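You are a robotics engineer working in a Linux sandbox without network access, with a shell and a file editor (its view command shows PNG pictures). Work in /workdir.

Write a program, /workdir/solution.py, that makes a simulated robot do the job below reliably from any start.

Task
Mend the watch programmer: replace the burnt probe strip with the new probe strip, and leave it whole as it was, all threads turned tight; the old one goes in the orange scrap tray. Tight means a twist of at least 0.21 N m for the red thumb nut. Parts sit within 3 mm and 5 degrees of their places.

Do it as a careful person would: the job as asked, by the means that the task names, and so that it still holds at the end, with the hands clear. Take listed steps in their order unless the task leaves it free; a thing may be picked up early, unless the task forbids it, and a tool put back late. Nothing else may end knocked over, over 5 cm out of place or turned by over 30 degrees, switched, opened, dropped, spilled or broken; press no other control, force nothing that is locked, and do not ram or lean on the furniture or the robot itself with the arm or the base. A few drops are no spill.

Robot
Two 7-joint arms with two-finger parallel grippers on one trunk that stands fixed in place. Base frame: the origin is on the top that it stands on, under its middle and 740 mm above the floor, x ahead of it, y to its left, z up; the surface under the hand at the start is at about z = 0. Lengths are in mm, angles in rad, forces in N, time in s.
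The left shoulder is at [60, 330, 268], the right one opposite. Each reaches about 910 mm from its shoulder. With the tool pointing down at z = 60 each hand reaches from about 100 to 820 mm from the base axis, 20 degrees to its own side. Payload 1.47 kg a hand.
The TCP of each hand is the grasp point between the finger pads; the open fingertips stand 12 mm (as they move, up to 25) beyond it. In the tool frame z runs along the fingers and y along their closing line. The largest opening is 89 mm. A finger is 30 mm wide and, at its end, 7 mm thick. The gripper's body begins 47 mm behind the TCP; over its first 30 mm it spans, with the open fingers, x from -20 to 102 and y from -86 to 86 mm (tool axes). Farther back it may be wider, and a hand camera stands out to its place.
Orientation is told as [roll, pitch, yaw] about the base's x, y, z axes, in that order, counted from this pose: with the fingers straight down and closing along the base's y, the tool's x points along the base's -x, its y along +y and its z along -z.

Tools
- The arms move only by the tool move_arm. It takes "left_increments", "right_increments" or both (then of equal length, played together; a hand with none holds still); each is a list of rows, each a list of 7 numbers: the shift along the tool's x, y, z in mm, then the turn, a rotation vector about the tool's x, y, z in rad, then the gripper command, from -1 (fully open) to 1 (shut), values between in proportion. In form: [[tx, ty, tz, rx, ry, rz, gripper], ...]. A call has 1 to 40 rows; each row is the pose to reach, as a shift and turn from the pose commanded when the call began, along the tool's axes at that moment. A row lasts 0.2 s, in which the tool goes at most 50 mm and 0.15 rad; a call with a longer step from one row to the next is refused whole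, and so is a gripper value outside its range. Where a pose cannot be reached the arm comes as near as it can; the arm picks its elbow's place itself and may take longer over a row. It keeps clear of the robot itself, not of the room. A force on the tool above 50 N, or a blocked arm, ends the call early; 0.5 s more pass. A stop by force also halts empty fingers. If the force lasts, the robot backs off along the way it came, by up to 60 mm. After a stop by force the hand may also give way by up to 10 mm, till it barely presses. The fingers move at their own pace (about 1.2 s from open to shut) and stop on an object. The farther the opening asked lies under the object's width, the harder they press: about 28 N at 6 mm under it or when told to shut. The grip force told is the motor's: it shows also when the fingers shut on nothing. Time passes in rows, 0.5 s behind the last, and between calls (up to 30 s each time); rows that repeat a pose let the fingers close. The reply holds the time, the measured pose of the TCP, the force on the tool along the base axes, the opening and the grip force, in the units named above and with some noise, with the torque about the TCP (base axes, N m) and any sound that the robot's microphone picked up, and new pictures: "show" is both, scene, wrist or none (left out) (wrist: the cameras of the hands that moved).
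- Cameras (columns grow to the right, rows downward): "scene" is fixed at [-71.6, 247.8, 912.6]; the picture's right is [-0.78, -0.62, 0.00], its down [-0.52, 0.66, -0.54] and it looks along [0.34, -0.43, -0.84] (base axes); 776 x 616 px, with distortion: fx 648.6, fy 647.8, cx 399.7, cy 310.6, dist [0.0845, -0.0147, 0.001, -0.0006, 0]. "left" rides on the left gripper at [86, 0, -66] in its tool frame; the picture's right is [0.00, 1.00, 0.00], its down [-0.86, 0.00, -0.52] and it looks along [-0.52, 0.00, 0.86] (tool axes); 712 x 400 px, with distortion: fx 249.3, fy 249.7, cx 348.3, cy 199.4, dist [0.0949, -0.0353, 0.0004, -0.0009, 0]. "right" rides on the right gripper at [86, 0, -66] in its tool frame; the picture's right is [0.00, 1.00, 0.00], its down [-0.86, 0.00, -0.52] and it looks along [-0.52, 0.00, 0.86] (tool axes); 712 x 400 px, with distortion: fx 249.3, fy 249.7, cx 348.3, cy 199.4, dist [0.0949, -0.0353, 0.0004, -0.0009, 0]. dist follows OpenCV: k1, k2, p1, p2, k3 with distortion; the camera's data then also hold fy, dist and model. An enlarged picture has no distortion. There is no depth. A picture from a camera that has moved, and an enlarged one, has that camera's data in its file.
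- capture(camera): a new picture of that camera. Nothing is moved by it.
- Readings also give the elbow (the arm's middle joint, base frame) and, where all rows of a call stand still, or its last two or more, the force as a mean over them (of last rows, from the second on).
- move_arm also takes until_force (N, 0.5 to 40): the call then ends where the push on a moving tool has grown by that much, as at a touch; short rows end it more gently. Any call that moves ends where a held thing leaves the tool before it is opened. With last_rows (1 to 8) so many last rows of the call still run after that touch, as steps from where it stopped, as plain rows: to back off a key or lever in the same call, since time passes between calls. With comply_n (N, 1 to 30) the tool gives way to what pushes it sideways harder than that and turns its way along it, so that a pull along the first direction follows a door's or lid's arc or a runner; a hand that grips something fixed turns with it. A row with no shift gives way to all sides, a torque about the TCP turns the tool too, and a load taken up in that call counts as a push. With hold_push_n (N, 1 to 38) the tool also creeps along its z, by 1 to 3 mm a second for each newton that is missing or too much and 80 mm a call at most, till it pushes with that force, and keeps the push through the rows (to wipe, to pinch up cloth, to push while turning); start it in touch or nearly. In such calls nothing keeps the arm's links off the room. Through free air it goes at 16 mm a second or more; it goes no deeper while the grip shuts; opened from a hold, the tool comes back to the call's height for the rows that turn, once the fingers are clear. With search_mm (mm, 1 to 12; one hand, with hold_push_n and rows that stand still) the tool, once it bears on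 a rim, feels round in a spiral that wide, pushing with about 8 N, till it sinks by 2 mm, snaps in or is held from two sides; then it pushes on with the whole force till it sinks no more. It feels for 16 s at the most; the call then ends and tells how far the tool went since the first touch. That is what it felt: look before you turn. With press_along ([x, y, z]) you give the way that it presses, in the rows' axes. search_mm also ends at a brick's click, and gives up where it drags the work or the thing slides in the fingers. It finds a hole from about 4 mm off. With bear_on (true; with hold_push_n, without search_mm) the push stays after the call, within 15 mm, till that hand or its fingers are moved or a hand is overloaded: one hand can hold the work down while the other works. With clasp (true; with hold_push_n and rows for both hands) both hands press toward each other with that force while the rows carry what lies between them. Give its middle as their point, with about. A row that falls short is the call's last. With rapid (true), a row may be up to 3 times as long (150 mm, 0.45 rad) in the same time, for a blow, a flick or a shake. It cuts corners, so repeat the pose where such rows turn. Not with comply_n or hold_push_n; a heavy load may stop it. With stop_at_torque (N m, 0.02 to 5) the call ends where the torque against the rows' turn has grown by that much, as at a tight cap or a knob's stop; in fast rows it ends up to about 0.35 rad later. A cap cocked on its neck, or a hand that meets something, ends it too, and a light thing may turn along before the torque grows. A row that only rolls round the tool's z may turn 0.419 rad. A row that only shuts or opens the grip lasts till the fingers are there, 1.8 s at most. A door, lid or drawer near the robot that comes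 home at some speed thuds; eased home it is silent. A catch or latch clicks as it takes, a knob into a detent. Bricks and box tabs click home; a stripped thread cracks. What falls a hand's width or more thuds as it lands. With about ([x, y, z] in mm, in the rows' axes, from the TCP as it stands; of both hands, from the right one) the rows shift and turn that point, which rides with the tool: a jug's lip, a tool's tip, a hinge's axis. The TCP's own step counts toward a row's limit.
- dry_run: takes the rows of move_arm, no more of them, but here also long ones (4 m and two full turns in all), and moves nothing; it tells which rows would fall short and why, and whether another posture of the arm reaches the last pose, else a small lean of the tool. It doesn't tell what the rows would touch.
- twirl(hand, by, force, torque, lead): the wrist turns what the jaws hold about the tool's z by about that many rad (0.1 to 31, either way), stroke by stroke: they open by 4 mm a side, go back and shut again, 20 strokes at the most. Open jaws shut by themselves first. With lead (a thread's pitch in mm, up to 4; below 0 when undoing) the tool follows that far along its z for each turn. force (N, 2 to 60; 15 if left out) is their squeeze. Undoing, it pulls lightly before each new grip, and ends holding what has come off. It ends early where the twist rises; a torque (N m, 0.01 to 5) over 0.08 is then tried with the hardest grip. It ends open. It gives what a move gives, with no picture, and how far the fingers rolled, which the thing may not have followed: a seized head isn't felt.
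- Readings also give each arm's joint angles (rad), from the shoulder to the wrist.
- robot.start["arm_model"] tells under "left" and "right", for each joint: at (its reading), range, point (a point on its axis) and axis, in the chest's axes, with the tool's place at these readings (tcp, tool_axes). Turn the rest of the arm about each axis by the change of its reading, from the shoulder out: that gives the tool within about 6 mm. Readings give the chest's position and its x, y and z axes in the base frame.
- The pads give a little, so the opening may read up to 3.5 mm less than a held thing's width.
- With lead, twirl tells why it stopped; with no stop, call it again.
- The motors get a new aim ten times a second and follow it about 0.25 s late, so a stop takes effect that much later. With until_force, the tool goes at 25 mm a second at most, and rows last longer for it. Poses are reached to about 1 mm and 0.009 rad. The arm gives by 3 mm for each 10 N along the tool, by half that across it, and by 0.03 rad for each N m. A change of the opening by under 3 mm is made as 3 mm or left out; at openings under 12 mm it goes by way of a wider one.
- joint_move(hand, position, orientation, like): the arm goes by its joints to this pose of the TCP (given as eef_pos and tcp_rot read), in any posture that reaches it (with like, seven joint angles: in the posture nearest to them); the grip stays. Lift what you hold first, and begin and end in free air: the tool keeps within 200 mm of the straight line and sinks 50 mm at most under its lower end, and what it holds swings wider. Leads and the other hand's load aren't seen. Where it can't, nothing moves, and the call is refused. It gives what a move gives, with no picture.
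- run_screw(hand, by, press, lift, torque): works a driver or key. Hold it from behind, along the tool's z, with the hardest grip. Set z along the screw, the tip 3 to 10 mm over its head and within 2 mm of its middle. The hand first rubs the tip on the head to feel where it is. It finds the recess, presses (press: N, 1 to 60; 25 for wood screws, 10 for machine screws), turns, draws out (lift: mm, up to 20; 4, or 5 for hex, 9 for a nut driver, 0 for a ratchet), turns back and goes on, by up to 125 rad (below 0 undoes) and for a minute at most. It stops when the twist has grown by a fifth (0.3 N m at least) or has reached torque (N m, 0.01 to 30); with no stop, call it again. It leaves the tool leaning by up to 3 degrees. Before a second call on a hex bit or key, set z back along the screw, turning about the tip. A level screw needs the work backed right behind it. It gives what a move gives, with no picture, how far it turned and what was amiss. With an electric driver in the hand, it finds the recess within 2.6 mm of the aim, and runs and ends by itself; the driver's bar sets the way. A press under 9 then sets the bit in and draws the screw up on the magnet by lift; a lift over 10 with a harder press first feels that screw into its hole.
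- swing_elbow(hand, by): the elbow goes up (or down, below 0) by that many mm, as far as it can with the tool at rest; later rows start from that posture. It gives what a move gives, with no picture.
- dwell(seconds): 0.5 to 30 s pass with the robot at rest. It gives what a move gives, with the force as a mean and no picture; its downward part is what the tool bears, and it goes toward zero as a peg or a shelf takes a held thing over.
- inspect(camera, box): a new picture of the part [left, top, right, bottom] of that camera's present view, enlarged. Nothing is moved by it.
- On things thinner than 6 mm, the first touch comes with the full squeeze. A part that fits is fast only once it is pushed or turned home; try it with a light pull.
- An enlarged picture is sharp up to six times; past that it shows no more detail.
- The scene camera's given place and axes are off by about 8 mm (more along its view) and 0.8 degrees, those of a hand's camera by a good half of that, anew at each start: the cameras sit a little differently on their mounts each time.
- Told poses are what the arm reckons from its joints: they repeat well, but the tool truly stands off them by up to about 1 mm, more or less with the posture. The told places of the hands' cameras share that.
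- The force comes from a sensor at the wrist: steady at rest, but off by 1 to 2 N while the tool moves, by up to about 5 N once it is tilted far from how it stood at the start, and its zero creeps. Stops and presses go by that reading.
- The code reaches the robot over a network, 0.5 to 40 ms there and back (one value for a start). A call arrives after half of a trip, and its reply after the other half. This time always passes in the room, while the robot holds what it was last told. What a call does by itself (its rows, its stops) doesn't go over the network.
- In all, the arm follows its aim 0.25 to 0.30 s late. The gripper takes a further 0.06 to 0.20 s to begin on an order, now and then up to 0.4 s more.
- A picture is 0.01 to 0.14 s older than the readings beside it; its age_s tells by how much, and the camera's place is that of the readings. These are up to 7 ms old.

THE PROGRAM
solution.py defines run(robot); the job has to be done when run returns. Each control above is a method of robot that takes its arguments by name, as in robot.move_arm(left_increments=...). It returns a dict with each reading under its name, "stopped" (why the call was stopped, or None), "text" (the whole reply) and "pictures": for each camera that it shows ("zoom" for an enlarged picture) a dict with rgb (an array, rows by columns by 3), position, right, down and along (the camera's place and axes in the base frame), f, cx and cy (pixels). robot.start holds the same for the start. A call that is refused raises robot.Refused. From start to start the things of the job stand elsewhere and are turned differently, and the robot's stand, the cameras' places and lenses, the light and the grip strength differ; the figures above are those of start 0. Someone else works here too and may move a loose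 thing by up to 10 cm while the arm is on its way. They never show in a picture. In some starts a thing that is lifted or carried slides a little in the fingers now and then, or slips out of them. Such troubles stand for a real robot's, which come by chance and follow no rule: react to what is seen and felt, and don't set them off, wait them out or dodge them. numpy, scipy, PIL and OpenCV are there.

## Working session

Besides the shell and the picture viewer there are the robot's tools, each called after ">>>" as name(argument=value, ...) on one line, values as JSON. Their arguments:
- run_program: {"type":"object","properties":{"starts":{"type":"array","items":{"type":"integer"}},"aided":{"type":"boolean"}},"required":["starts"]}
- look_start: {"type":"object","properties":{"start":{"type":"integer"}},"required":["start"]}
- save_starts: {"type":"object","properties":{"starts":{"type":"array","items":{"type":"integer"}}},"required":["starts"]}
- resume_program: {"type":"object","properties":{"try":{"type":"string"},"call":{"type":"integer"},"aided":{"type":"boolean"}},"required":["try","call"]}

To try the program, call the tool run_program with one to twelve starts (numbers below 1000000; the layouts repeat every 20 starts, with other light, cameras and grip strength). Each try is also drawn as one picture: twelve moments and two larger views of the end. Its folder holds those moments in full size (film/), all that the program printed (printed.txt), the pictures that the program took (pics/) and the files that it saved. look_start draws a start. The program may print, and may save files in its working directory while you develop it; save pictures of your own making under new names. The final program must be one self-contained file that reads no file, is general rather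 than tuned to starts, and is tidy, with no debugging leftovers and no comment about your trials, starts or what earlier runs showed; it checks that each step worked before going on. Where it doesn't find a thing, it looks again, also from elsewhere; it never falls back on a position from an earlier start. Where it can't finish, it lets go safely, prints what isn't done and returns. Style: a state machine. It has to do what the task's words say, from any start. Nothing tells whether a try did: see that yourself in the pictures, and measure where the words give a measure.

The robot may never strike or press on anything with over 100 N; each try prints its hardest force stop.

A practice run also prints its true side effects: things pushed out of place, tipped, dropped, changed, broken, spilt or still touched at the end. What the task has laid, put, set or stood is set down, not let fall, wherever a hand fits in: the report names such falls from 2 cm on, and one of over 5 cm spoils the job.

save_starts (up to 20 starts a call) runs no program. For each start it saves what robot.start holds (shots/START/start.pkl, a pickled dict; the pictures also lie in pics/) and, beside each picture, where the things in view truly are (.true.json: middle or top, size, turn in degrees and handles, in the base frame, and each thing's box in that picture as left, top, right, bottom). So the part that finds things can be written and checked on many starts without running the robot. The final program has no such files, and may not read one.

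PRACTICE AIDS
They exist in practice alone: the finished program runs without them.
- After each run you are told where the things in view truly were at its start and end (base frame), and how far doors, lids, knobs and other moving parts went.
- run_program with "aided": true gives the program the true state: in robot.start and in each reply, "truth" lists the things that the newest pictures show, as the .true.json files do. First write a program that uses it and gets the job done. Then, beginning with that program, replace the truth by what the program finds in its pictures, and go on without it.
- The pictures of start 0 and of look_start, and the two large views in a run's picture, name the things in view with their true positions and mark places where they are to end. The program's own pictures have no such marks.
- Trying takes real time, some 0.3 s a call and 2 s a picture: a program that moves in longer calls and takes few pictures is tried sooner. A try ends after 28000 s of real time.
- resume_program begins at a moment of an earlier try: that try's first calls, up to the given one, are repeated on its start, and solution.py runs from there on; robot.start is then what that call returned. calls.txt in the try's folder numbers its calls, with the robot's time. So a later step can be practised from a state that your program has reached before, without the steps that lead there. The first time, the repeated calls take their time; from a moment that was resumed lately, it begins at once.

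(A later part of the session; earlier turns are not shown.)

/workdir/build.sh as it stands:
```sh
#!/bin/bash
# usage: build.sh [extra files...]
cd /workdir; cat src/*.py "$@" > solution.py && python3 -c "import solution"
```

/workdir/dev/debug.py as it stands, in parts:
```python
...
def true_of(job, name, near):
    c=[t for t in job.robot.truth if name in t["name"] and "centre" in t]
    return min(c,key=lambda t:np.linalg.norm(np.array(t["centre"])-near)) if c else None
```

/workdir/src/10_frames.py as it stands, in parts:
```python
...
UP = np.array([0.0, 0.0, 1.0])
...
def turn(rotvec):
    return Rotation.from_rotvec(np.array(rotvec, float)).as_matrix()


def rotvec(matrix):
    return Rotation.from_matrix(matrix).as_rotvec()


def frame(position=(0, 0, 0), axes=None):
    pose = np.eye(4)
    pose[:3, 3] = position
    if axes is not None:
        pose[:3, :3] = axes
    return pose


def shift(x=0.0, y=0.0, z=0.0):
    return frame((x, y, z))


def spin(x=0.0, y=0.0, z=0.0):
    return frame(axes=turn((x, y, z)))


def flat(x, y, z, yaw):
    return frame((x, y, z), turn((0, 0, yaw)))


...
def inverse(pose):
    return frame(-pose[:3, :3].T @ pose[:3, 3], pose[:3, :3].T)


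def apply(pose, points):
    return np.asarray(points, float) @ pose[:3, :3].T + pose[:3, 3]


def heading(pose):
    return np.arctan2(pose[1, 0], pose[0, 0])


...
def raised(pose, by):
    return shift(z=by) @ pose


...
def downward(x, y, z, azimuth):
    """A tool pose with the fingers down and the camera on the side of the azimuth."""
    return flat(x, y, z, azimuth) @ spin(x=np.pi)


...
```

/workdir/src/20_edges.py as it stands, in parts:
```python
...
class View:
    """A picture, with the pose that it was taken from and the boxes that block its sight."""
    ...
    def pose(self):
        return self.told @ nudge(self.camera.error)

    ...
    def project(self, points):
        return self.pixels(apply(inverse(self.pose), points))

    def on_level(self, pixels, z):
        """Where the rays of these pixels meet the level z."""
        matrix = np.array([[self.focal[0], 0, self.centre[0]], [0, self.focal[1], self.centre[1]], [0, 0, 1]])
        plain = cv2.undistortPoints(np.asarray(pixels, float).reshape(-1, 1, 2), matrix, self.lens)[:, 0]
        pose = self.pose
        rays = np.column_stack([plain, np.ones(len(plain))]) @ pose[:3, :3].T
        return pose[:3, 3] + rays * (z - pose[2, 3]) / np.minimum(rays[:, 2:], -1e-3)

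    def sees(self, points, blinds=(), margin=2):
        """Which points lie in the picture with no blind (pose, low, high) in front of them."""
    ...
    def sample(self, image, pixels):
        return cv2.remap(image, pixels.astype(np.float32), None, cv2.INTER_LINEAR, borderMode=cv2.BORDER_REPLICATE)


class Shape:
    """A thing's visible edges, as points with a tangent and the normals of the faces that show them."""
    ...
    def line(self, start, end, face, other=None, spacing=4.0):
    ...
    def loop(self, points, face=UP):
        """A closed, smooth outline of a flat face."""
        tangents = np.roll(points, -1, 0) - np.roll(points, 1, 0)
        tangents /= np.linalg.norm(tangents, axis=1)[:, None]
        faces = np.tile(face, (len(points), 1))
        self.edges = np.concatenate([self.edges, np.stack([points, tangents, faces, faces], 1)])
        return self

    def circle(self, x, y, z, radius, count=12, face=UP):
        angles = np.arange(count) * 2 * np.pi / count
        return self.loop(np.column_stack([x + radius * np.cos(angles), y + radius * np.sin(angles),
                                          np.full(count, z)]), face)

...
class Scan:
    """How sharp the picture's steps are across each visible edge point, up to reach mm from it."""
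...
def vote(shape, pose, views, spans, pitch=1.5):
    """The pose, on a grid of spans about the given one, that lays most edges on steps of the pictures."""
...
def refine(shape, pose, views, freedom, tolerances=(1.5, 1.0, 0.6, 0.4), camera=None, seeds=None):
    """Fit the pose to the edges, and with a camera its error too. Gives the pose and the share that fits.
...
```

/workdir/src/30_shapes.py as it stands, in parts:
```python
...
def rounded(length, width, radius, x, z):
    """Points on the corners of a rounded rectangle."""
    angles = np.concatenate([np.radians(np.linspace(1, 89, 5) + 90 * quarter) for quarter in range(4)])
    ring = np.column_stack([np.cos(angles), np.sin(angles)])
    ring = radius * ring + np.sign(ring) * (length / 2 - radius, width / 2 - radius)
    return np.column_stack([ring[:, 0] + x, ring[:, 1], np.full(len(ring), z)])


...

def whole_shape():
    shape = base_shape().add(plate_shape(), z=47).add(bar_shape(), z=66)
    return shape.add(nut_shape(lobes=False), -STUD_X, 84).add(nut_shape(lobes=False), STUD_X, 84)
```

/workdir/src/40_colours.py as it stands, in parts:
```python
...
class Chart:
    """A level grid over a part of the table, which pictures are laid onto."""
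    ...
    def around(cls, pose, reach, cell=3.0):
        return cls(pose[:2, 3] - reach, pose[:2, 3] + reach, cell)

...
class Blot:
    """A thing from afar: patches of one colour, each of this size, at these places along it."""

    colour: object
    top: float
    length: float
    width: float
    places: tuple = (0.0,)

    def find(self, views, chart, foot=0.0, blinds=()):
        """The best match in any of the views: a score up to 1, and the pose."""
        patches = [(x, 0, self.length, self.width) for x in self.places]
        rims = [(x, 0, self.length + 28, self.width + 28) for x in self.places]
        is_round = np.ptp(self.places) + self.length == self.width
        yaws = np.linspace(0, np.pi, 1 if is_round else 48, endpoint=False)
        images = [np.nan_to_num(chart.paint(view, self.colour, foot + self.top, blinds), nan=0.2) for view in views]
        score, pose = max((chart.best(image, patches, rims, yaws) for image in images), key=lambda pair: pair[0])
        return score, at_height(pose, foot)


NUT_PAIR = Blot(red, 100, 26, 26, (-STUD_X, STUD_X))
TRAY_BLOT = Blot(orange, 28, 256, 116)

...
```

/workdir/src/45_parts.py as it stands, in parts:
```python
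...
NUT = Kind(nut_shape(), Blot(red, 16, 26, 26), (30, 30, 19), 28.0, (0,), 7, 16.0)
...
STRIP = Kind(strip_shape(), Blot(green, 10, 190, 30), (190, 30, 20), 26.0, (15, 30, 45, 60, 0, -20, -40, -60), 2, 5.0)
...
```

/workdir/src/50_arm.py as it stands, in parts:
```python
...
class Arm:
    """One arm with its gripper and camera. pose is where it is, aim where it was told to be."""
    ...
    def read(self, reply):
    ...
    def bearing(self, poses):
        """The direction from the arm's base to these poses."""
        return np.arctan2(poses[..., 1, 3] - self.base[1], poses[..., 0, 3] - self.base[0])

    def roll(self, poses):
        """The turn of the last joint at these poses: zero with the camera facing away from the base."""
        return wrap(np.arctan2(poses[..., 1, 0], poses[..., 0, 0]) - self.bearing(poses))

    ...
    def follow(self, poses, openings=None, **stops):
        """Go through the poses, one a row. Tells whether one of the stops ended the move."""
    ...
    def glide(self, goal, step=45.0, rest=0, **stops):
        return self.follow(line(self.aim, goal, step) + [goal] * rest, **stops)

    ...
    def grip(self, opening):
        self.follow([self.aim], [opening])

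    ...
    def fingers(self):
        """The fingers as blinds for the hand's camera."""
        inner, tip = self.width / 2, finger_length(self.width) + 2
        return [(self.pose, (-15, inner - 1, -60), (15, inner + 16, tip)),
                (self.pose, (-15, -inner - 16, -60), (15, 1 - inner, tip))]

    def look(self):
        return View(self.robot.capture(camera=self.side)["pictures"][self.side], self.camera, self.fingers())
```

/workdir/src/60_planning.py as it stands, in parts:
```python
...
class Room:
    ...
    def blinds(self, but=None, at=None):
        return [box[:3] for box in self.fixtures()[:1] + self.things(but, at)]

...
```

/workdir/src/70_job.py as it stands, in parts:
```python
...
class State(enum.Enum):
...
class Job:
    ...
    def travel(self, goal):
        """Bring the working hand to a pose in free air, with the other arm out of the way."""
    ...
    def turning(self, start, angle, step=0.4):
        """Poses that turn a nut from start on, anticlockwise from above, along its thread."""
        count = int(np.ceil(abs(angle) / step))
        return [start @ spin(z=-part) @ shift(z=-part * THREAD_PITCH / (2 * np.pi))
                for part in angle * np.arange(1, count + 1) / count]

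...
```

>>> resume_program(try="runs/014_start0", call=225, aided=true)

```text
start 0: the program ran to its end; ended at 622 s after 67 calls; force stops 0; side effects: none; picture: runs/023_start0/film.png
truly, at the start (base frame, mm): new probe strip middle [305.0, 151.0, 10.0], turned -171.0 degrees; nest plate middle [230.0, -105.0, 53.0], turned -90.0 degrees; clamp bar middle [230.0, -105.0, 75.0], turned -90.0 degrees; blue watch module middle [230.0, -30.0, 60.0], turned -90.0 degrees; blue watch module middle [230.0, -80.0, 60.0], turned -90.0 degrees; blue watch module middle [230.0, -130.0, 60.0], turned -90.0 degrees; blue watch module middle [230.0, -180.0, 60.0], turned -90.0 degrees; red thumb nut middle [230.0, 10.0, 93.0], turned -90.0 degrees; red thumb nut middle [230.0, -220.0, 93.0], turned -90.0 degrees; orange scrap tray top [280.0, -425.0, 4.0], turned -90.0 degrees; leaflet middle [497.0, -151.0, 133.0], turned -93.0 degrees; orange scrap tray middle [280.0, -425.0, 17.0], turned -90.0 degrees
truly, at the end (base frame, mm): nest plate middle [230.0, -105.0, 53.0], turned -90.0 degrees; clamp bar middle [230.0, -106.0, 75.0], turned -90.0 degrees; blue watch module middle [229.0, -30.0, 61.0], turned -90.0 degrees; blue watch module middle [229.0, -80.0, 61.0], turned -90.0 degrees; blue watch module middle [229.0, -130.0, 61.0], turned -90.0 degrees; blue watch module middle [230.0, -181.0, 61.0], turned -90.0 degrees; red thumb nut middle [230.0, 10.0, 94.0], turned 164.0 degrees; red thumb nut middle [230.0, -220.0, 93.0], turned -174.0 degrees; burnt probe strip middle [287.0, -418.0, 14.0], turned 94.0 degrees; orange scrap tray top [280.0, -425.0, 4.0], turned -90.0 degrees; orange scrap tray middle [280.0, -425.0, 17.0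], turned -90.0 degrees; leaflet middle [497.0, -151.0, 133.0], turned -93.0 degrees
[225 0s] GRASP  
[232 453s] CARRY  
   fit 0.98 [0.5 1.6 0.1] [-2  0  3] at [229.9   7.6 111.8]
[235 459s] LOWER  
239 465s down     foot 91.3 roll 1.749/1.749  F [-1.  -0.6  0.3] T 0.0 w 28.8
242 469s first    foot 90.6 roll -1.841/-1.842 (91.0, -142.0, [66.0, 84.0]) F [-2.8 -1.3  3.4] T 0.02 w 28.8
253 522s run      foot 84.4 roll -1.845/-1.842 (84.0, 164.0, [66.0, 84.0]) F [-2.8 -1.8  0.9] T 0.03 w 28.8
[253 522s] RELEASE  
[255 525s] VERIFY  
   fit 0.92 [-0.3 -0.2 -0. ] [   0    0 -109] at [230.1   9.5  84. ]
The left thumb nut is on the programmer.
[256 525s] SIGHT right thumb nut right tool [0. 0.] roll -0.5 -> SEAT [ 230. -219.] 136 roll 1.8
   fit 0.90 [0.  0.1 0. ] [ 0  0 24] at [337.5  64.7   0. ]
   fit 0.92 [ 1.   1.2 -0. ] [   0    0 -437] at [337.5  64.8  -0. ]
[261 535s] GRASP  
[268 543s] CARRY  
   fit 0.94 [-0.8 -2.3 -0.2] [ -1  -2 -40] at [ 231.5 -217.2  110.7]
[271 550s] LOWER  
275 556s down     foot 90.6 roll 2.706/2.706  F [ 3.4  2.  -2.8] T 0.01 w 29.6
278 560s first    foot 89.5 roll -0.882/-0.885 (90.0, -121.0, [66.0, 84.0]) F [ 8.4  1.8 -2.6] T 0.02 w 29.2
289 619s run      foot 85.0 roll -0.885/-0.885 (84.0, -174.0, [66.0, 84.0]) F [12.3 -2.  -0.7] T 0.03 w 28.4
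[289 619s] RELEASE  
[291 622s] VERIFY  
   fit 0.83 [ 0.2  0.2 -0. ] [  0   0 -39] at [ 230.1 -219.2   84. ]
The right thumb nut is on the programmer.
[292 622s] WITHDRAW
```

```bash
cd /workdir && tail -2 runs/023_start0/calls.txt && cat > dev/x1.py <<'EOF'
RESUME=("023_start0", 292)
def rep(job, tag, look=False):
    arm=job.arm
    t=None
    if look:
        v=arm.look()
        t=true_of(job,"nut",arm.pose[:3,3]); b=true_of(job,"bar",arm.pose[:3,3])
    print(f"{job.robot.n} {tag:6s} roll {arm.roll(arm.pose):.3f}/{arm.roll(arm.aim):.3f} {t and (t['foot_top_z'][0],t['yaw'], b and b['foot_top_z']) or ''} F {arm.force.round(1)} T {arm.torque[2]} w {arm.width}")
def tighten(job, nut, limit, step=0.1, undo=False):
    arm=job.arm; job.part=nut
    p=job.device_for[arm]@nut.seat
    tool=downward(*p[:2,3],84+28,arm.bearing(p)+(1.8 if not undo else -1.0))
    job.travel(raised(tool,50)); arm.opening=NUT.opening
    arm.glide(tool,step=10,rest=1); arm.grip(NUT.squeeze); rep(job,"grip "+nut.name,True)
    ts=[]
    for k in range(34 if not undo else 14):
        arm.follow(job.turning(arm.aim, -step)*3); ts.append((round(arm.roll(arm.pose),2), float(arm.torque[2])))
        if arm.torque[2]>limit: break
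    print([t for _,t in ts], ts[0][0], ts[-1][0])
    rep(job,"end",True)
    arm.follow([arm.aim]*5); rep(job,"wait")
    arm.grip(NUT.opening); rep(job,"open",True)
    arm.glide(raised(arm.aim,50))
def prepare(job,state):
    a,b=job.nuts
    tighten(job,b,0.28); tighten(job,a,0.28); tighten(job,b,0.28,0.03); tighten(job,a,0.28,0.03)
    tighten(job,a,9,-0.03,True)
    return State.END
EOF
./build.sh dev/debug.py dev/x1.py
```

```text
291 622.3 s move_arm
292 622.3 s capture
```

>>> resume_program(try="runs/023_start0", call=292, aided=true)

```text
start 0: the program ran to its end; ended at 736 s after 87 calls; force stops 0; side effects: none; picture: runs/024_start0/film.png
truly, at the start (base frame, mm): new probe strip middle [305.0, 151.0, 10.0], turned -171.0 degrees; nest plate middle [230.0, -105.0, 53.0], turned -90.0 degrees; clamp bar middle [230.0, -105.0, 75.0], turned -90.0 degrees; blue watch module middle [230.0, -30.0, 60.0], turned -90.0 degrees; blue watch module middle [230.0, -80.0, 60.0], turned -90.0 degrees; blue watch module middle [230.0, -130.0, 60.0], turned -90.0 degrees; blue watch module middle [230.0, -180.0, 60.0], turned -90.0 degrees; red thumb nut middle [230.0, 10.0, 93.0], turned -90.0 degrees; red thumb nut middle [230.0, -220.0, 93.0], turned -90.0 degrees; orange scrap tray top [280.0, -425.0, 4.0], turned -90.0 degrees; leaflet middle [497.0, -151.0, 133.0], turned -93.0 degrees; orange scrap tray middle [280.0, -425.0, 17.0], turned -90.0 degrees
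truly, at the end (base frame, mm): nest plate middle [230.0, -105.0, 53.0], turned -90.0 degrees; clamp bar middle [230.0, -106.0, 75.0], turned -90.0 degrees; blue watch module middle [229.0, -30.0, 61.0], turned -90.0 degrees; blue watch module middle [229.0, -80.0, 61.0], turned -90.0 degrees; blue watch module middle [230.0, -130.0, 60.0], turned -90.0 degrees; blue watch module middle [230.0, -180.0, 60.0], turned -90.0 degrees; red thumb nut middle [230.0, 10.0, 94.0], turned 138.0 degrees; red thumb nut middle [230.0, -220.0, 93.0], turned 111.0 degrees; burnt probe strip middle [287.0, -418.0, 14.0], turned 94.0 degrees; orange scrap tray top [280.0, -425.0, 4.0], turned -90.0 degrees; leaflet middle [497.0, -151.0, 133.0], turned -93.0 degrees
296 grip right thumb nut roll 1.797/1.800 (84.0, -174.0, [66.0, 84.0]) F [ 1.2  0.6 -0.3] T 0.02 w 30.4
[-0.01, 0.04, -0.03, -0.03, 0.04, -0.02, 0.04, 0.05, 0.07, 0.12, 0.19, 0.2, 0.18, 0.09, 0.06, 0.33] 1.69 0.21
313 end    roll 0.207/0.200 (84.0, 112.0, [66.0, 84.0]) F [ 6.8 -0.9 -0.5] T 0.33 w 28.0
314 wait   roll 0.201/0.200  F [ 6.3 -1.1 -0.6] T 0.27 w 28.0
316 open   roll 0.201/0.200 (84.0, 112.0, [66.0, 84.0]) F [ 0.8  0.2 -0.6] T 0.0 w 52.0
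321 grip left thumb nut roll 1.795/1.800 (84.0, 164.0, [66.0, 84.0]) F [ 0.3 -0.6 -0.3] T 0.0 w 30.4
[0.06, 0.07, 0.13, 0.19, 0.2, 0.17, 0.22, 0.22, 0.34] 1.7 0.91
331 end    roll 0.906/0.900 (84.0, 115.0, [66.0, 84.0]) F [ 1.2  1.  -0.5] T 0.34 w 30.4
332 wait   roll 0.903/0.900  F [ 1.   0.7 -0.4] T 0.0 w 30.4
334 open   roll 0.894/0.900 (84.0, 114.0, [66.0, 84.0]) F [ 0.8  0.1 -1.2] T 0.01 w 52.0
339 grip right thumb nut roll 1.790/1.800 (84.0, 112.0, [66.0, 84.0]) F [ 1.   0.2 -0.6] T 0.12 w 28.4
[0.1, 0.3] 1.77 1.74
342 end    roll 1.738/1.740 (84.0, 111.0, [66.0, 84.0]) F [ 1.7  0.5 -0.7] T 0.3 w 28.4
343 wait   roll 1.733/1.740  F [ 1.1  0.8 -0.6] T 0.22 w 28.4
345 open   roll 1.736/1.740 (84.0, 111.0, [66.0, 84.0]) F [ 0.5  0.4 -0.9] T 0.0 w 51.6
350 grip left thumb nut roll 1.795/1.800 (84.0, 114.0, [66.0, 84.0]) F [ 0.9 -0.   0. ] T 0.07 w 30.0
[0.33] 1.78 1.78
352 end    roll 1.778/1.770 (84.0, 114.0, [66.0, 84.0]) F [-0.9 -2.2  1.1] T 0.33 w 30.0
353 wait   roll 1.774/1.770  F [-1.6 -2.3  1.1] T 0.15 w 30.0
355 open   roll 1.774/1.770 (84.0, 113.0, [66.0, 84.0]) F [ 0.6 -0.2 -0.4] T 0.01 w 52.0
360 grip left thumb nut roll -1.007/-1.000 (84.0, 113.0, [66.0, 84.0]) F [ 0.9  0.1 -0.5] T 0.03 w 28.8
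[-0.15, -0.09, -0.21, -0.16, -0.12, -0.11, -0.09, -0.09, -0.14, -0.14, -0.15, -0.12, -0.01, -0.14] -0.98 -0.59
375 end    roll -0.590/-0.580 (84.0, 138.0, [66.0, 84.0]) F [ 0.3 -3.1 -0.4] T -0.14 w 28.8
376 wait   roll -0.591/-0.580  F [ 0.5 -3.2 -0.5] T -0.02 w 28.8
378 open   roll -0.583/-0.580 (84.0, 138.0, [66.0, 84.0]) F [ 0.7 -0.5 -1.1] T 0.0 w 51.6
```

```bash
cd /workdir && cat > dev/x1.py <<'EOF'
RESUME=("023_start0", 292)
def rep(job, tag, look=False):
    arm=job.arm
    t=None
    if look:
        v=arm.look()
        t=true_of(job,"nut",arm.pose[:3,3]); b=true_of(job,"bar",arm.pose[:3,3])
    print(f"{job.robot.n} {tag:6s} roll {arm.roll(arm.pose):.3f}/{arm.roll(arm.aim):.3f} {t and (t['yaw']) or ''} F {arm.force.round(1)} T {arm.torque[2]} w {arm.width}")
    return t
def tighten(job, nut, limits, step=0.06):
    arm=job.arm; job.part=nut
    p=job.device_for[arm]@nut.seat
    tool=downward(*p[:2,3],84+28,arm.bearing(p)+1.8)
    job.travel(raised(tool,50)); arm.opening=NUT.opening
    arm.glide(tool,step=10,rest=1); arm.grip(NUT.squeeze); t=rep(job,"grip "+nut.name,True)
    for limit in limits:
        arm.grip(NUT.size[1]+8); arm.grip(NUT.squeeze); t0=arm.torque[2]
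        s=arm.follow(job.turning(arm.aim, -1.0, step), stop_at_torque=limit); rep(job,f"lim {limit} from {t0} {s}",True)
    arm.grip(NUT.opening)
    arm.glide(raised(arm.aim,50))
    return t
def prepare(job,state):
    a,b=job.nuts
    print(tighten(job,b,[0.12,0.12,0.12])); tighten(job,a,[0.12,0.2,0.2,0.3,0.3,0.3],0.03); tighten(job,b,[0.2,0.3,0.3,0.4,0.5,0.6,0.7],0.03); tighten(job,a,[0.3,0.4,0.5,0.6,0.8],0.03)
    return State.END
EOF
./build.sh dev/debug.py dev/x1.py
```

```text
(no output)
```

>>> resume_program(try="runs/023_start0", call=292, aided=true)

```text
start 0: the program ran to its end; ended at 784 s after 108 calls; force stops 0; side effects: none; picture: runs/025_start0/film.png
truly, at the start (base frame, mm): new probe strip middle [305.0, 151.0, 10.0], turned -171.0 degrees; nest plate middle [230.0, -105.0, 53.0], turned -90.0 degrees; clamp bar middle [230.0, -105.0, 75.0], turned -90.0 degrees; blue watch module middle [230.0, -30.0, 60.0], turned -90.0 degrees; blue watch module middle [230.0, -80.0, 60.0], turned -90.0 degrees; blue watch module middle [230.0, -130.0, 60.0], turned -90.0 degrees; blue watch module middle [230.0, -180.0, 60.0], turned -90.0 degrees; red thumb nut middle [230.0, 10.0, 93.0], turned -90.0 degrees; red thumb nut middle [230.0, -220.0, 93.0], turned -90.0 degrees; orange scrap tray top [280.0, -425.0, 4.0], turned -90.0 degrees; leaflet middle [497.0, -151.0, 133.0], turned -93.0 degrees; orange scrap tray middle [280.0, -425.0, 17.0], turned -90.0 degrees
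truly, at the end (base frame, mm): nest plate middle [230.0, -105.0, 53.0], turned -90.0 degrees; clamp bar middle [231.0, -106.0, 75.0], turned -90.0 degrees; blue watch module middle [230.0, -30.0, 60.0], turned -90.0 degrees; blue watch module middle [230.0, -80.0, 60.0], turned -90.0 degrees; blue watch module middle [230.0, -130.0, 60.0], turned -90.0 degrees; blue watch module middle [230.0, -180.0, 60.0], turned -90.0 degrees; red thumb nut middle [230.0, 10.0, 93.0], turned 44.0 degrees; red thumb nut middle [230.0, -220.0, 93.0], turned 129.0 degrees; burnt probe strip middle [287.0, -418.0, 14.0], turned 94.0 degrees; orange scrap tray top [280.0, -425.0, 4.0], turned -90.0 degrees; leaflet middle [497.0, -151.0, 133.0], turned -93.0 degrees
0.4
344 grip right thumb nut roll 1.807/1.800 138.0 F [-1.  -1.9  0.5] T 0.16 w 30.4
   !! 347 stopped in row 3 (right hand): the torque grew by the amount asked; the commanded pose is now the measured one
348 lim 0.2 from 0.04 True roll 1.766/1.766 138.0 F [0.6 0.3 0.1] T -0.18 w 30.0
   !! 351 stopped in row 3 (right hand): the torque grew by the amount asked; the commanded pose is now the measured one
352 lim 0.3 from 0.14 True roll 1.739/1.739 138.0 F [-0.4 -0.4 -0.4] T -0.31 w 30.0
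   !! 355 stopped in row 12 (right hand): the torque grew by the amount asked; the commanded pose is now the measured one
356 lim 0.3 from -0.09 True roll 1.444/1.444 138.0 F [ 2.   0.6 -0.5] T -0.3 w 28.0
   !! 359 stopped in row 3 (right hand): the torque grew by the amount asked; the commanded pose is now the measured one
360 lim 0.4 from 0.1 True roll 1.433/1.433 138.0 F [ 2.   0.5 -0.5] T -0.27 w 28.0
   !! 363 stopped in row 3 (right hand): the torque grew by the amount asked; the commanded pose is now the measured one
364 lim 0.5 from -0.13 True roll 1.417/1.417 137.0 F [-0.5 -0.5 -0.4] T -0.26 w 28.0
   !! 367 stopped in row 8 (right hand): the torque grew by the amount asked; the commanded pose is now the measured one
368 lim 0.6 from -0.04 True roll 1.268/1.268 129.0 F [ 0.6  0.2 -0.5] T -0.33 w 28.0
   !! 371 stopped in row 3 (right hand): the torque grew by the amount asked; the commanded pose is now the measured one
372 lim 0.7 from 0.07 True roll 1.249/1.249 129.0 F [ 2.3 -0.3 -0.5] T -0.28 w 28.4
378 grip left thumb nut roll 1.802/1.800 79.0 F [ 0.8 -0.2 -0.4] T -0.01 w 30.4
   !! 381 stopped in row 2 (right hand): the torque grew by the amount asked; the commanded pose is now the measured one
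382 lim 0.3 from -0.04 True roll 1.785/1.785 80.0 F [ 0.   0.9 -0.6] T -0.31 w 30.0
   !! 385 stopped in row 13 (right hand): the torque grew by the amount asked; the commanded pose is now the measured one
386 lim 0.4 from 0.01 True roll 1.449/1.449 80.0 F [ 1.2  2.1 -0.6] T -0.23 w 28.0
   !! 389 stopped in row 9 (right hand): the torque grew by the amount asked; the commanded pose is now the measured one
390 lim 0.5 from -0.03 True roll 1.268/1.268 70.0 F [-0.2 -0.2  0.4] T -0.42 w 28.0
   !! 393 stopped in row 4 (right hand): the torque grew by the amount asked; the commanded pose is now the measured one
394 lim 0.6 from 0.11 True roll 1.194/1.194 65.0 F [-0.1 -0.5  0.9] T 0.03 w 28.0
398 lim 0.8 from 0.12 False roll 0.205/0.194 44.0 F [ 5.3  2.  -0.3] T 0.19 w 29.6
```

```bash
cd /workdir && grep -v "torque grew" $(ls -d runs/* | tail -1)/printed.txt | cut -c1-200
```

```text
296 grip right thumb nut roll 1.798/1.800 -174.0 F [ 1.2  0.6 -0.3] T 0.02 w 30.4
300 lim 0.12 from 0.01 True roll 0.985/0.985 140.0 F [1.8 0.2 0.1] T -0.05 w 30.0
304 lim 0.12 from 0.0 True roll 0.958/0.958 138.0 F [-0.2  0.3 -0.4] T 0.0 w 30.0
308 lim 0.12 from 0.01 True roll 0.938/0.938 137.0 F [ 2.2  0.2 -0.5] T -0.06 w 30.0
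{'name': 'red thumb nut', 'centre': [230.0, -220.0, 93.0], 'size': [30.0, 30.0, 19.0], 'yaw': -174.0, 'tilt': 0, 'foot_top_z': [84.0, 103.0]}
314 grip left thumb nut roll 1.803/1.800 164.0 F [ 0.7 -0.1 -0.5] T 0.02 w 30.4
318 lim 0.12 from 0.0 True roll 1.586/1.586 152.0 F [ 0.4 -0.4 -0.4] T -0.04 w 30.4
322 lim 0.2 from -0.02 True roll 1.091/1.091 124.0 F [ 0.6  0.2 -0.5] T -0.07 w 30.4
326 lim 0.2 from 0.03 True roll 1.059/1.059 122.0 F [ 0.3 -0.1 -0.3] T -0.11 w 30.4
330 lim 0.3 from -0.04 True roll 0.682/0.682 100.0 F [ 0.5  0.8 -0.8] T -0.22 w 30.4
334 lim 0.3 from 0.11 True roll 0.663/0.663 99.0 F [ 0.2 -0.1 -0.2] T -0.15 w 30.4
338 lim 0.3 from -0.08 True roll 0.313/0.313 79.0 F [ 0.4  0.4 -0.4] T -0.13 w 30.4
344 grip right thumb nut roll 1.807/1.800 138.0 F [-1.  -1.9  0.5] T 0.16 w 30.4
348 lim 0.2 from 0.04 True roll 1.766/1.766 138.0 F [0.6 0.3 0.1] T -0.18 w 30.0
352 lim 0.3 from 0.14 True roll 1.739/1.739 138.0 F [-0.4 -0.4 -0.4] T -0.31 w 30.0
356 lim 0.3 from -0.09 True roll 1.444/1.444 138.0 F [ 2.   0.6 -0.5] T -0.3 w 28.0
360 lim 0.4 from 0.1 True roll 1.433/1.433 138.0 F [ 2.   0.5 -0.5] T -0.27 w 28.0
364 lim 0.5 from -0.13 True roll 1.417/1.417 137.0 F [-0.5 -0.5 -0.4] T -0.26 w 28.0
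368 lim 0.6 from -0.04 True roll 1.268/1.268 129.0 F [ 0.6  0.2 -0.5] T -0.33 w 28.0
372 lim 0.7 from 0.07 True roll 1.249/1.249 129.0 F [ 2.3 -0.3 -0.5] T -0.28 w 28.4
378 grip left thumb nut roll 1.802/1.800 79.0 F [ 0.8 -0.2 -0.4] T -0.01 w 30.4
382 lim 0.3 from -0.04 True roll 1.785/1.785 80.0 F [ 0.   0.9 -0.6] T -0.31 w 30.0
386 lim 0.4 from 0.01 True roll 1.449/1.449 80.0 F [ 1.2  2.1 -0.6] T -0.23 w 28.0
390 lim 0.5 from -0.03 True roll 1.268/1.268 70.0 F [-0.2 -0.2  0.4] T -0.42 w 28.0
394 lim 0.6 from 0.11 True roll 1.194/1.194 65.0 F [-0.1 -0.5  0.9] T 0.03 w 28.0
398 lim 0.8 from 0.12 False roll 0.205/0.194 44.0 F [ 5.3  2.  -0.3] T 0.19 w 29.6
```

```bash
cd /workdir && cat dev/lib.py | head -60; cat runs/014_start0/pics/195_right.json
```

```text
import itertools, json, glob, pickle, sys
import cv2, numpy as np
from scipy import ndimage
from scipy.spatial.transform import Rotation
np.set_printoptions(precision=3,suppress=True,linewidth=160)
PIXEL_MIDDLE=0.5
MOUNT_DOUBT=np.array([6,6,10,.01,.01,.01])
for f in ('00_header','10_frames','20_edges','30_shapes','40_colours'): exec(open(f'/workdir/src/{f}.py').read())
def loadpic(path):
    p=json.load(open(path.replace('.png','.json'))); p['rgb']=cv2.imread(path)[...,::-1].copy(); return p
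def overlay(view,items,sc=1):
    im=cv2.resize(view.rgb.astype('u1')[...,::-1],None,fx=sc,fy=sc,interpolation=cv2.INTER_CUBIC)
    for shape,pose in items:
        s=Scan(view,shape,pose,1)
        if s.count:
            for u in s.origin: cv2.circle(im,tuple(np.rint(((u+.5)*sc-.5)*16).astype(int)),16,(0,255,255),-1,cv2.LINE_AA,4)
    return im
def tile(ims,cols,out):
    h=max(i.shape[0] for i in ims); w=max(i.shape[1] for i in ims)
    W=np.zeros((h*((len(ims)+cols-1)//cols),w*cols,3),'u1')
    for k,i in enumerate(ims): W[k//cols*h:k//cols*h+i.shape[0],k%cols*w:k%cols*w+i.shape[1]]=i
    cv2.imwrite(out,W)
def ortho(view,pose,xr,yr,z,res):
    X,Y=np.meshgrid(np.arange(xr[0],xr[1],res),np.arange(yr[1],yr[0],-res))
    return view.sample(view.rgb,view.project(apply(pose,np.dstack([X,Y,X*0+z])))).astype('u1')[...,::-1].copy()
def survey_data(s):
    import os
    d=[p for p in (f'/workdir/runs/012_start{s}',f'/workdir/runs/013_start{s}') if os.path.exists(p)][0]
    log=pickle.load(open(d+'/log.pkl','rb'))
    fs=[f for f in sorted(glob.glob(d+'/pics/*.png')) if '/000_' not in f]
    cams={c:Camera() for c in ('left','right','scene')}
    hand=[f for f in fs if 'scene' not in f]
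    out={'park':[],'left':[],'right':[]}
    for f,(tag,side,pose,w) in zip(hand,log['views']):
        inner,tip=w/2,14
        v=View(loadpic(f),cams[side],[(pose,(-15,inner-1,-60),(15,inner+16,tip)),(pose,(-15,-inner-16,-60),(15,1-inner,tip))]); v.tool=pose
        out['park' if tag=='park' else side].append(v)
    out['park'].append(View(loadpic([f for f in fs if 'scene' in f][0]),cams['scene']))
    T={}
    for t in log['truth']:
        if 'centre' in t: T[t['name']]=flat(*t['centre'][:2],0,np.radians(t['yaw']))
    return out,log['D'],T,cams
{"position": [399.9, 172.5, 189.0], "right": [0.1884, -0.9821, -0.0003], "down": [-0.8411, -0.1616, 0.5161], "along": [-0.5069, -0.097, -0.8565], "f": 249.3, "cx": 348.3, "cy": 199.4, "fy": 249.7, "dist": [0.0949, -0.0353, 0.0004, -0.0009, 0], "model": "radial", "age_s": 0.047}
```

```bash
cd /workdir && cat > dev/peek.py <<'EOF'
"""Offline access to a run: job states, pictures, overlays."""
import glob, io, json, pickle, sys, types
for _f in sorted(glob.glob('/workdir/src/*.py')): exec(open(_f).read())
np.set_printoptions(precision=2,suppress=True,linewidth=180)
def loadpic(path):
    p=json.load(open(path.replace('.png','.json'))); p['rgb']=cv2.imread(path)[...,::-1].copy(); return p
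def overlay(view,items,sc=1):
    im=cv2.resize(view.rgb.astype('u1')[...,::-1],None,fx=sc,fy=sc,interpolation=cv2.INTER_CUBIC)
    for shape,pose in items:
        s=Scan(view,shape,pose,1)
        if s.count:
            for u in s.origin: cv2.circle(im,tuple(np.rint(((u+.5)*sc-.5)*16).astype(int)),16,(0,255,255),-1,cv2.LINE_AA,4)
    return im
def tile(ims,cols,out='/workdir/m0.png'):
    h=max(i.shape[0] for i in ims); w=max(i.shape[1] for i in ims)
    W=np.zeros((h*((len(ims)+cols-1)//cols),w*cols,3),'u1')
    for k,i in enumerate(ims): W[k//cols*h:k//cols*h+i.shape[0],k%cols*w:k%cols*w+i.shape[1]]=i
    cv2.imwrite(out,W)
def ortho(view,pose,xr,yr,z,res):
    X,Y=np.meshgrid(np.arange(xr[0],xr[1],res),np.arange(yr[1],yr[0],-res))
    return view.sample(view.rgb,view.project(apply(pose,np.dstack([X,Y,X*0+z])))).astype('u1')[...,::-1].copy()
def states(run): return pickle.load(open(f'/workdir/runs/{run}/states.pkl','rb'))
def job_at(run,n):
    st=states(run); n=max(k for k in st if k<=n)
    class U(pickle.Unpickler):
        def persistent_load(s,k): return None if k=='R' else eval(k,globals())
        def find_class(s,m,name): return globals()[name] if name in globals() and not m.startswith('numpy') else super().find_class(m,name)
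    return U(io.BytesIO(st[n])).load()[0]
def view_of(run,name,job,width=None):
    side=name.split('_')[1]
    arm=[a for a in job.arms if a.side==side]
    v=View(loadpic(f'/workdir/runs/{run}/pics/{name}.png'), arm[0].camera if arm else job.scene_camera)
    if arm:
        axes=np.column_stack([(0,1,0),(-.857,0,-.516),(-.516,0,.857)])
        v.tool=v.told@inverse(frame((86,0,-66),turn(rotvec(axes))))
        if width:
            a=types.SimpleNamespace(width=width,pose=v.tool); v.blinds=Arm.fingers(a)
    return v
EOF
cat > dev/t8.py <<'EOF'
exec(open('/workdir/dev/peek.py').read())
job=job_at('014_start0',158)
T=flat(280,-425,0,-np.pi/2)
ims=[]
v=view_of('014_start0','193_right',job)
for z in (34,4): ims.append(ortho(v,T,(-150,150),(-80,80),z,0.33))
v=view_of('014_start0','184_right',job)
ims.append(ortho(v,T,(-150,150),(-80,80),34,0.33))
v=view_of('014_start0','173_right',job)
ims.append(ortho(v,T,(-150,150),(-80,80),34,0.33))
for im in ims:
    for x in range(-150,151,10): cv2.line(im,(int((x+150)/.33),0),(int((x+150)/.33),8 if x%50 else 18),(255,255,255),1)
    for y in range(-80,81,10): cv2.line(im,(0,int((y+80)/.33)),(8 if y%50 else 18,int((y+80)/.33)),(255,255,255),1)
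tile(ims,2)
EOF
python3 dev/t8.py
```

```text
(no output)
```

View /workdir/m0.png

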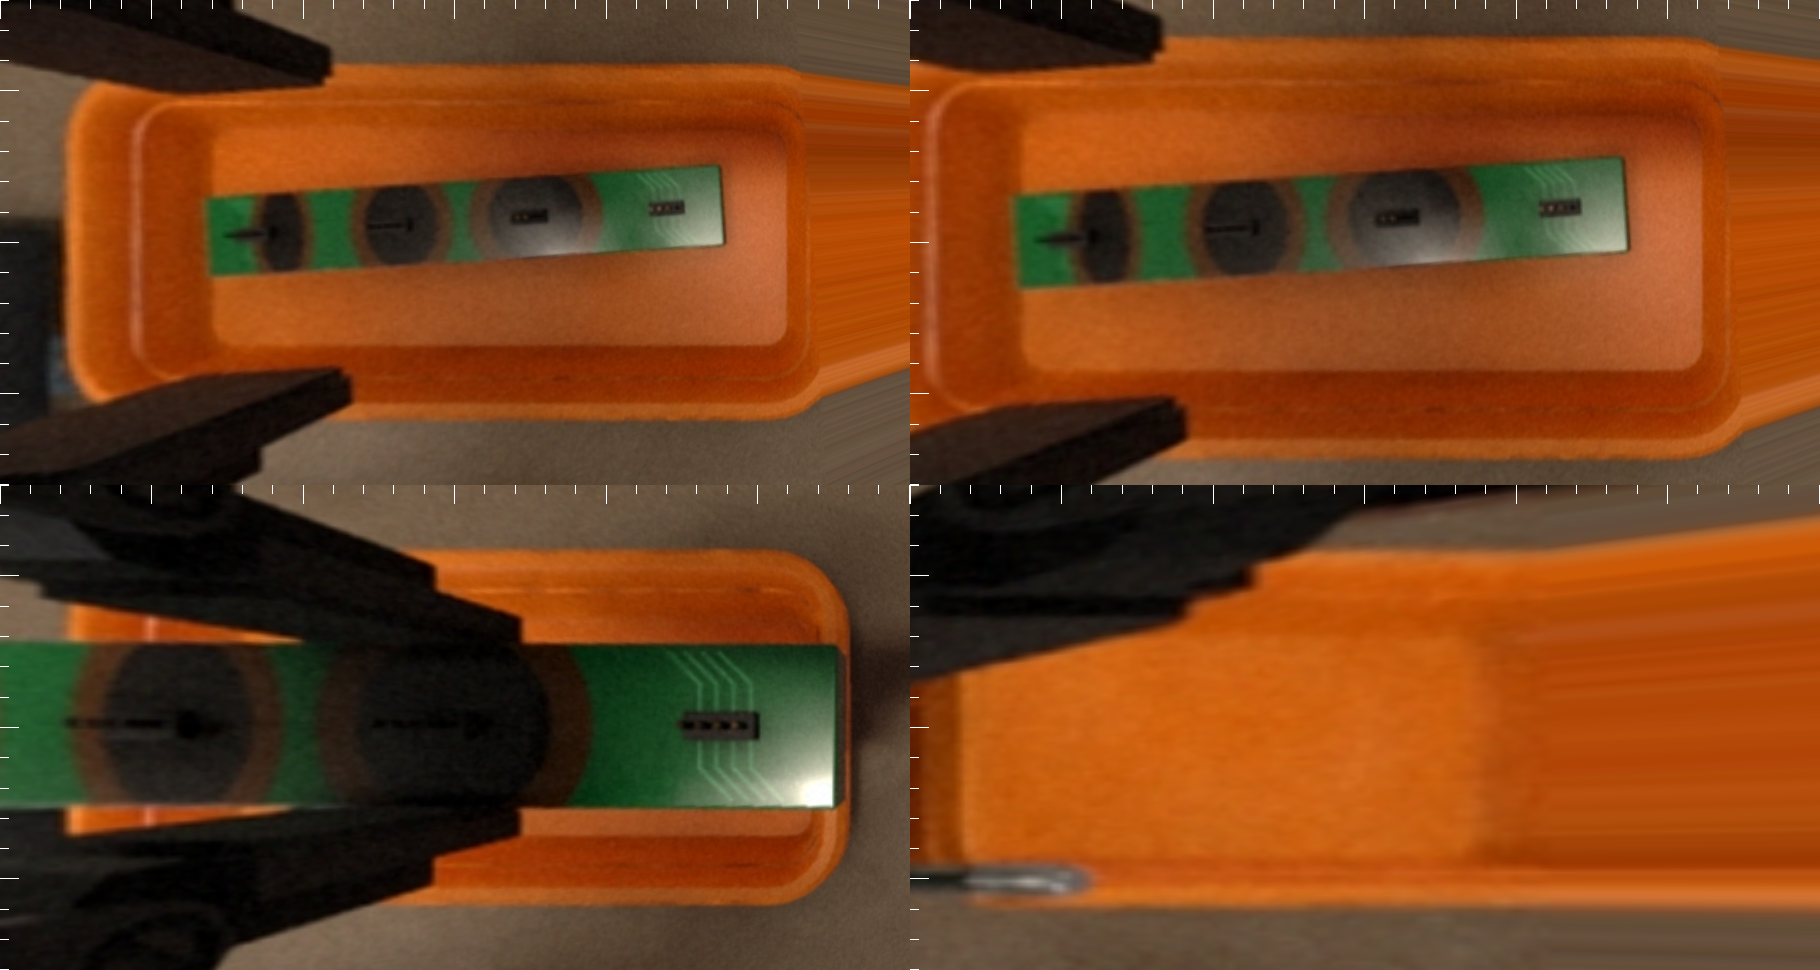

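```bash
cd /workdir && python3 - <<'EOF'
import re
p='src/30_shapes.py'; s=open(p).read()
s=s.replace('''def whole_shape():''','''def tray_shape():
    shape = Shape().loop(rounded(259, 118, 25, 0, 33))
    for side in (-1, 1):
        shape.line((-105, side * 59, 33), (105, side * 59, 33), UP)
        shape.line((side * 129.5, -35, 33), (side * 129.5, 35, 33), UP)
    return shape


def whole_shape():''')
open(p,'w').write(s)
p='src/40_colours.py'; s=open(p).read()
s=s.replace('''    places: tuple = (0.0,)

''','''    places: tuple = (0.0,)
    unseen: float = 0.2      # what a hidden cell counts

''')
s=s.replace("blinds), nan=0.2) for view in views]","blinds), nan=self.unseen)\n                  for view in views]")
s=s.replace("TRAY_BLOT = Blot(orange, 28, 256, 116)","TRAY_BLOT = Blot(orange, 28, 256, 116, unseen=0.5)")
open(p,'w').write(s)
p='src/50_arm.py'; s=open(p).read()
s=s.replace('''        return [(self.pose, (-15, inner - 1, -60), (15, inner + 16, tip)),
                (self.pose, (-15, -inner - 16, -60), (15, 1 - inner, tip))]''','''        boxes = [((-15, inner - 1, -60), (15, inner + 16, tip)), ((-13, inner + 10, -70), (13, inner + 32, tip - 42))]
        return [(pose, *box) for pose in (self.pose, self.pose @ spin(z=np.pi)) for box in boxes]''')
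open(p,'w').write(s)
EOF
ls runs/014_start5/pics | tail -22 | grep png | tr '\n' ' '
cat > dev/t8.py <<'EOF'
exec(open('/workdir/dev/peek.py').read())
ims=[]
TRAY=tray_shape()
import os
for run,n,T in (('014_start0',146,flat(280,-425,0,-np.pi/2)),('014_start5',142,flat(330,-325,0,-np.pi/2))):
    job=job_at(run,n)
    names=['184_right'] if run.endswith('0') else [os.path.basename(f)[:-4] for f in sorted(glob.glob(f'/workdir/runs/{run}/pics/*_right.png'))[-3:]]
    for name in names:
        v=view_of(run,name,job,29)
        v.blinds.append((v.tool@job.held,*STRIP.box))
        sc,spot=TRAY_BLOT.find([v],Chart.around(T@shift(60,60),300))
        out=[]
        for g in (spot,T@flat(10,-8,0,0.05),T@shift(100,0),T@shift(0,80)):
            p,sh=refine(TRAY,vote(TRAY,g,[v],(18,18,0,0,0,0.12),pitch=3),[v],(5,5,1,0,0,0.05),(3,2,1.5,1))
            out.append((p,sh)); print(name,round(sc,2),(inverse(T)@g)[:2,3].round(),'->',round(sh,2),(inverse(T)@p)[:3,3].round(1),round(heading(inverse(T)@p),2),Scan(v,TRAY,p,1).count)
        im=overlay(v,[(TRAY,out[0][0])])
        X,Y=np.meshgrid(np.arange(0,712,6.),np.arange(0,400,6.))
        px=np.stack([X,Y],-1).reshape(-1,2); hid=~v.sees(v.on_level(px,0))
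        for u in px[hid]: cv2.circle(im,(int(u[0]),int(u[1])),1,(255,0,0),-1)
        ims.append(im)
tile(ims,2)
EOF
python3 dev/t8.py
```

```text
163_left.png 168_right.png 179_right.png 180_scene.png 181_left.png 184_right.png 185_scene.png 186_left.png 188_right.png 189_scene.png 190_left.png 184_right 0.3 [ 6. -9.] -> 0.89 [-3.9  0.1 -0.1] -3.14 36
184_right 0.3 [10. -8.] -> 0.85 [ 0.4  0.1 -0.2] 0.0 40
184_right 0.3 [100.   0.] -> 0.69 [100.    0.2  -0.1] 0.0 39
184_right 0.3 [ 0. 80.] -> 0.2 [ 8.6 94.2 -0.1] 0.12 61
179_right 0.3 [-9. -9.] -> 0.91 [0.4 0.5 0.1] 3.14 35
179_right 0.3 [10. -8.] -> 0.85 [7.7 0.5 0.2] 0.0 33
179_right 0.3 [100.  -0.] -> 0.22 [ 97.5 -10.8  -0.2] -0.11 15
179_right 0.3 [ 0. 80.] -> 0.13 [ 4.4 95.3  0. ] 0.04 46
184_right 0.32 [33.  3.] -> 0.68 [24.1  0.2 -0.2] -3.14 40
184_right 0.32 [10. -8.] -> 1.0 [ 0.4  0.1 -0.3] 0.0 36
184_right 0.32 [100.  -0.] -> 0.62 [93.9  0.3 -0.2] 0.0 40
184_right 0.32 [ 0. 80.] -> 0.16 [ 1.9 62.4 -0. ] 0.1 46
188_right 0.29 [-21.  -9.] -> 0.52 [-18.6   0.6   0.1] -3.14 52
188_right 0.29 [10. -8.] -> 0.81 [7.7 0.7 0.2] 0.0 31
188_right 0.29 [100.  -0.] -> 0.0 [118.  18.   0.] 0.12 2
188_right 0.29 [ 0. 80.] -> 0.15 [ 5.7 84.2  0. ] -0.11 47
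```

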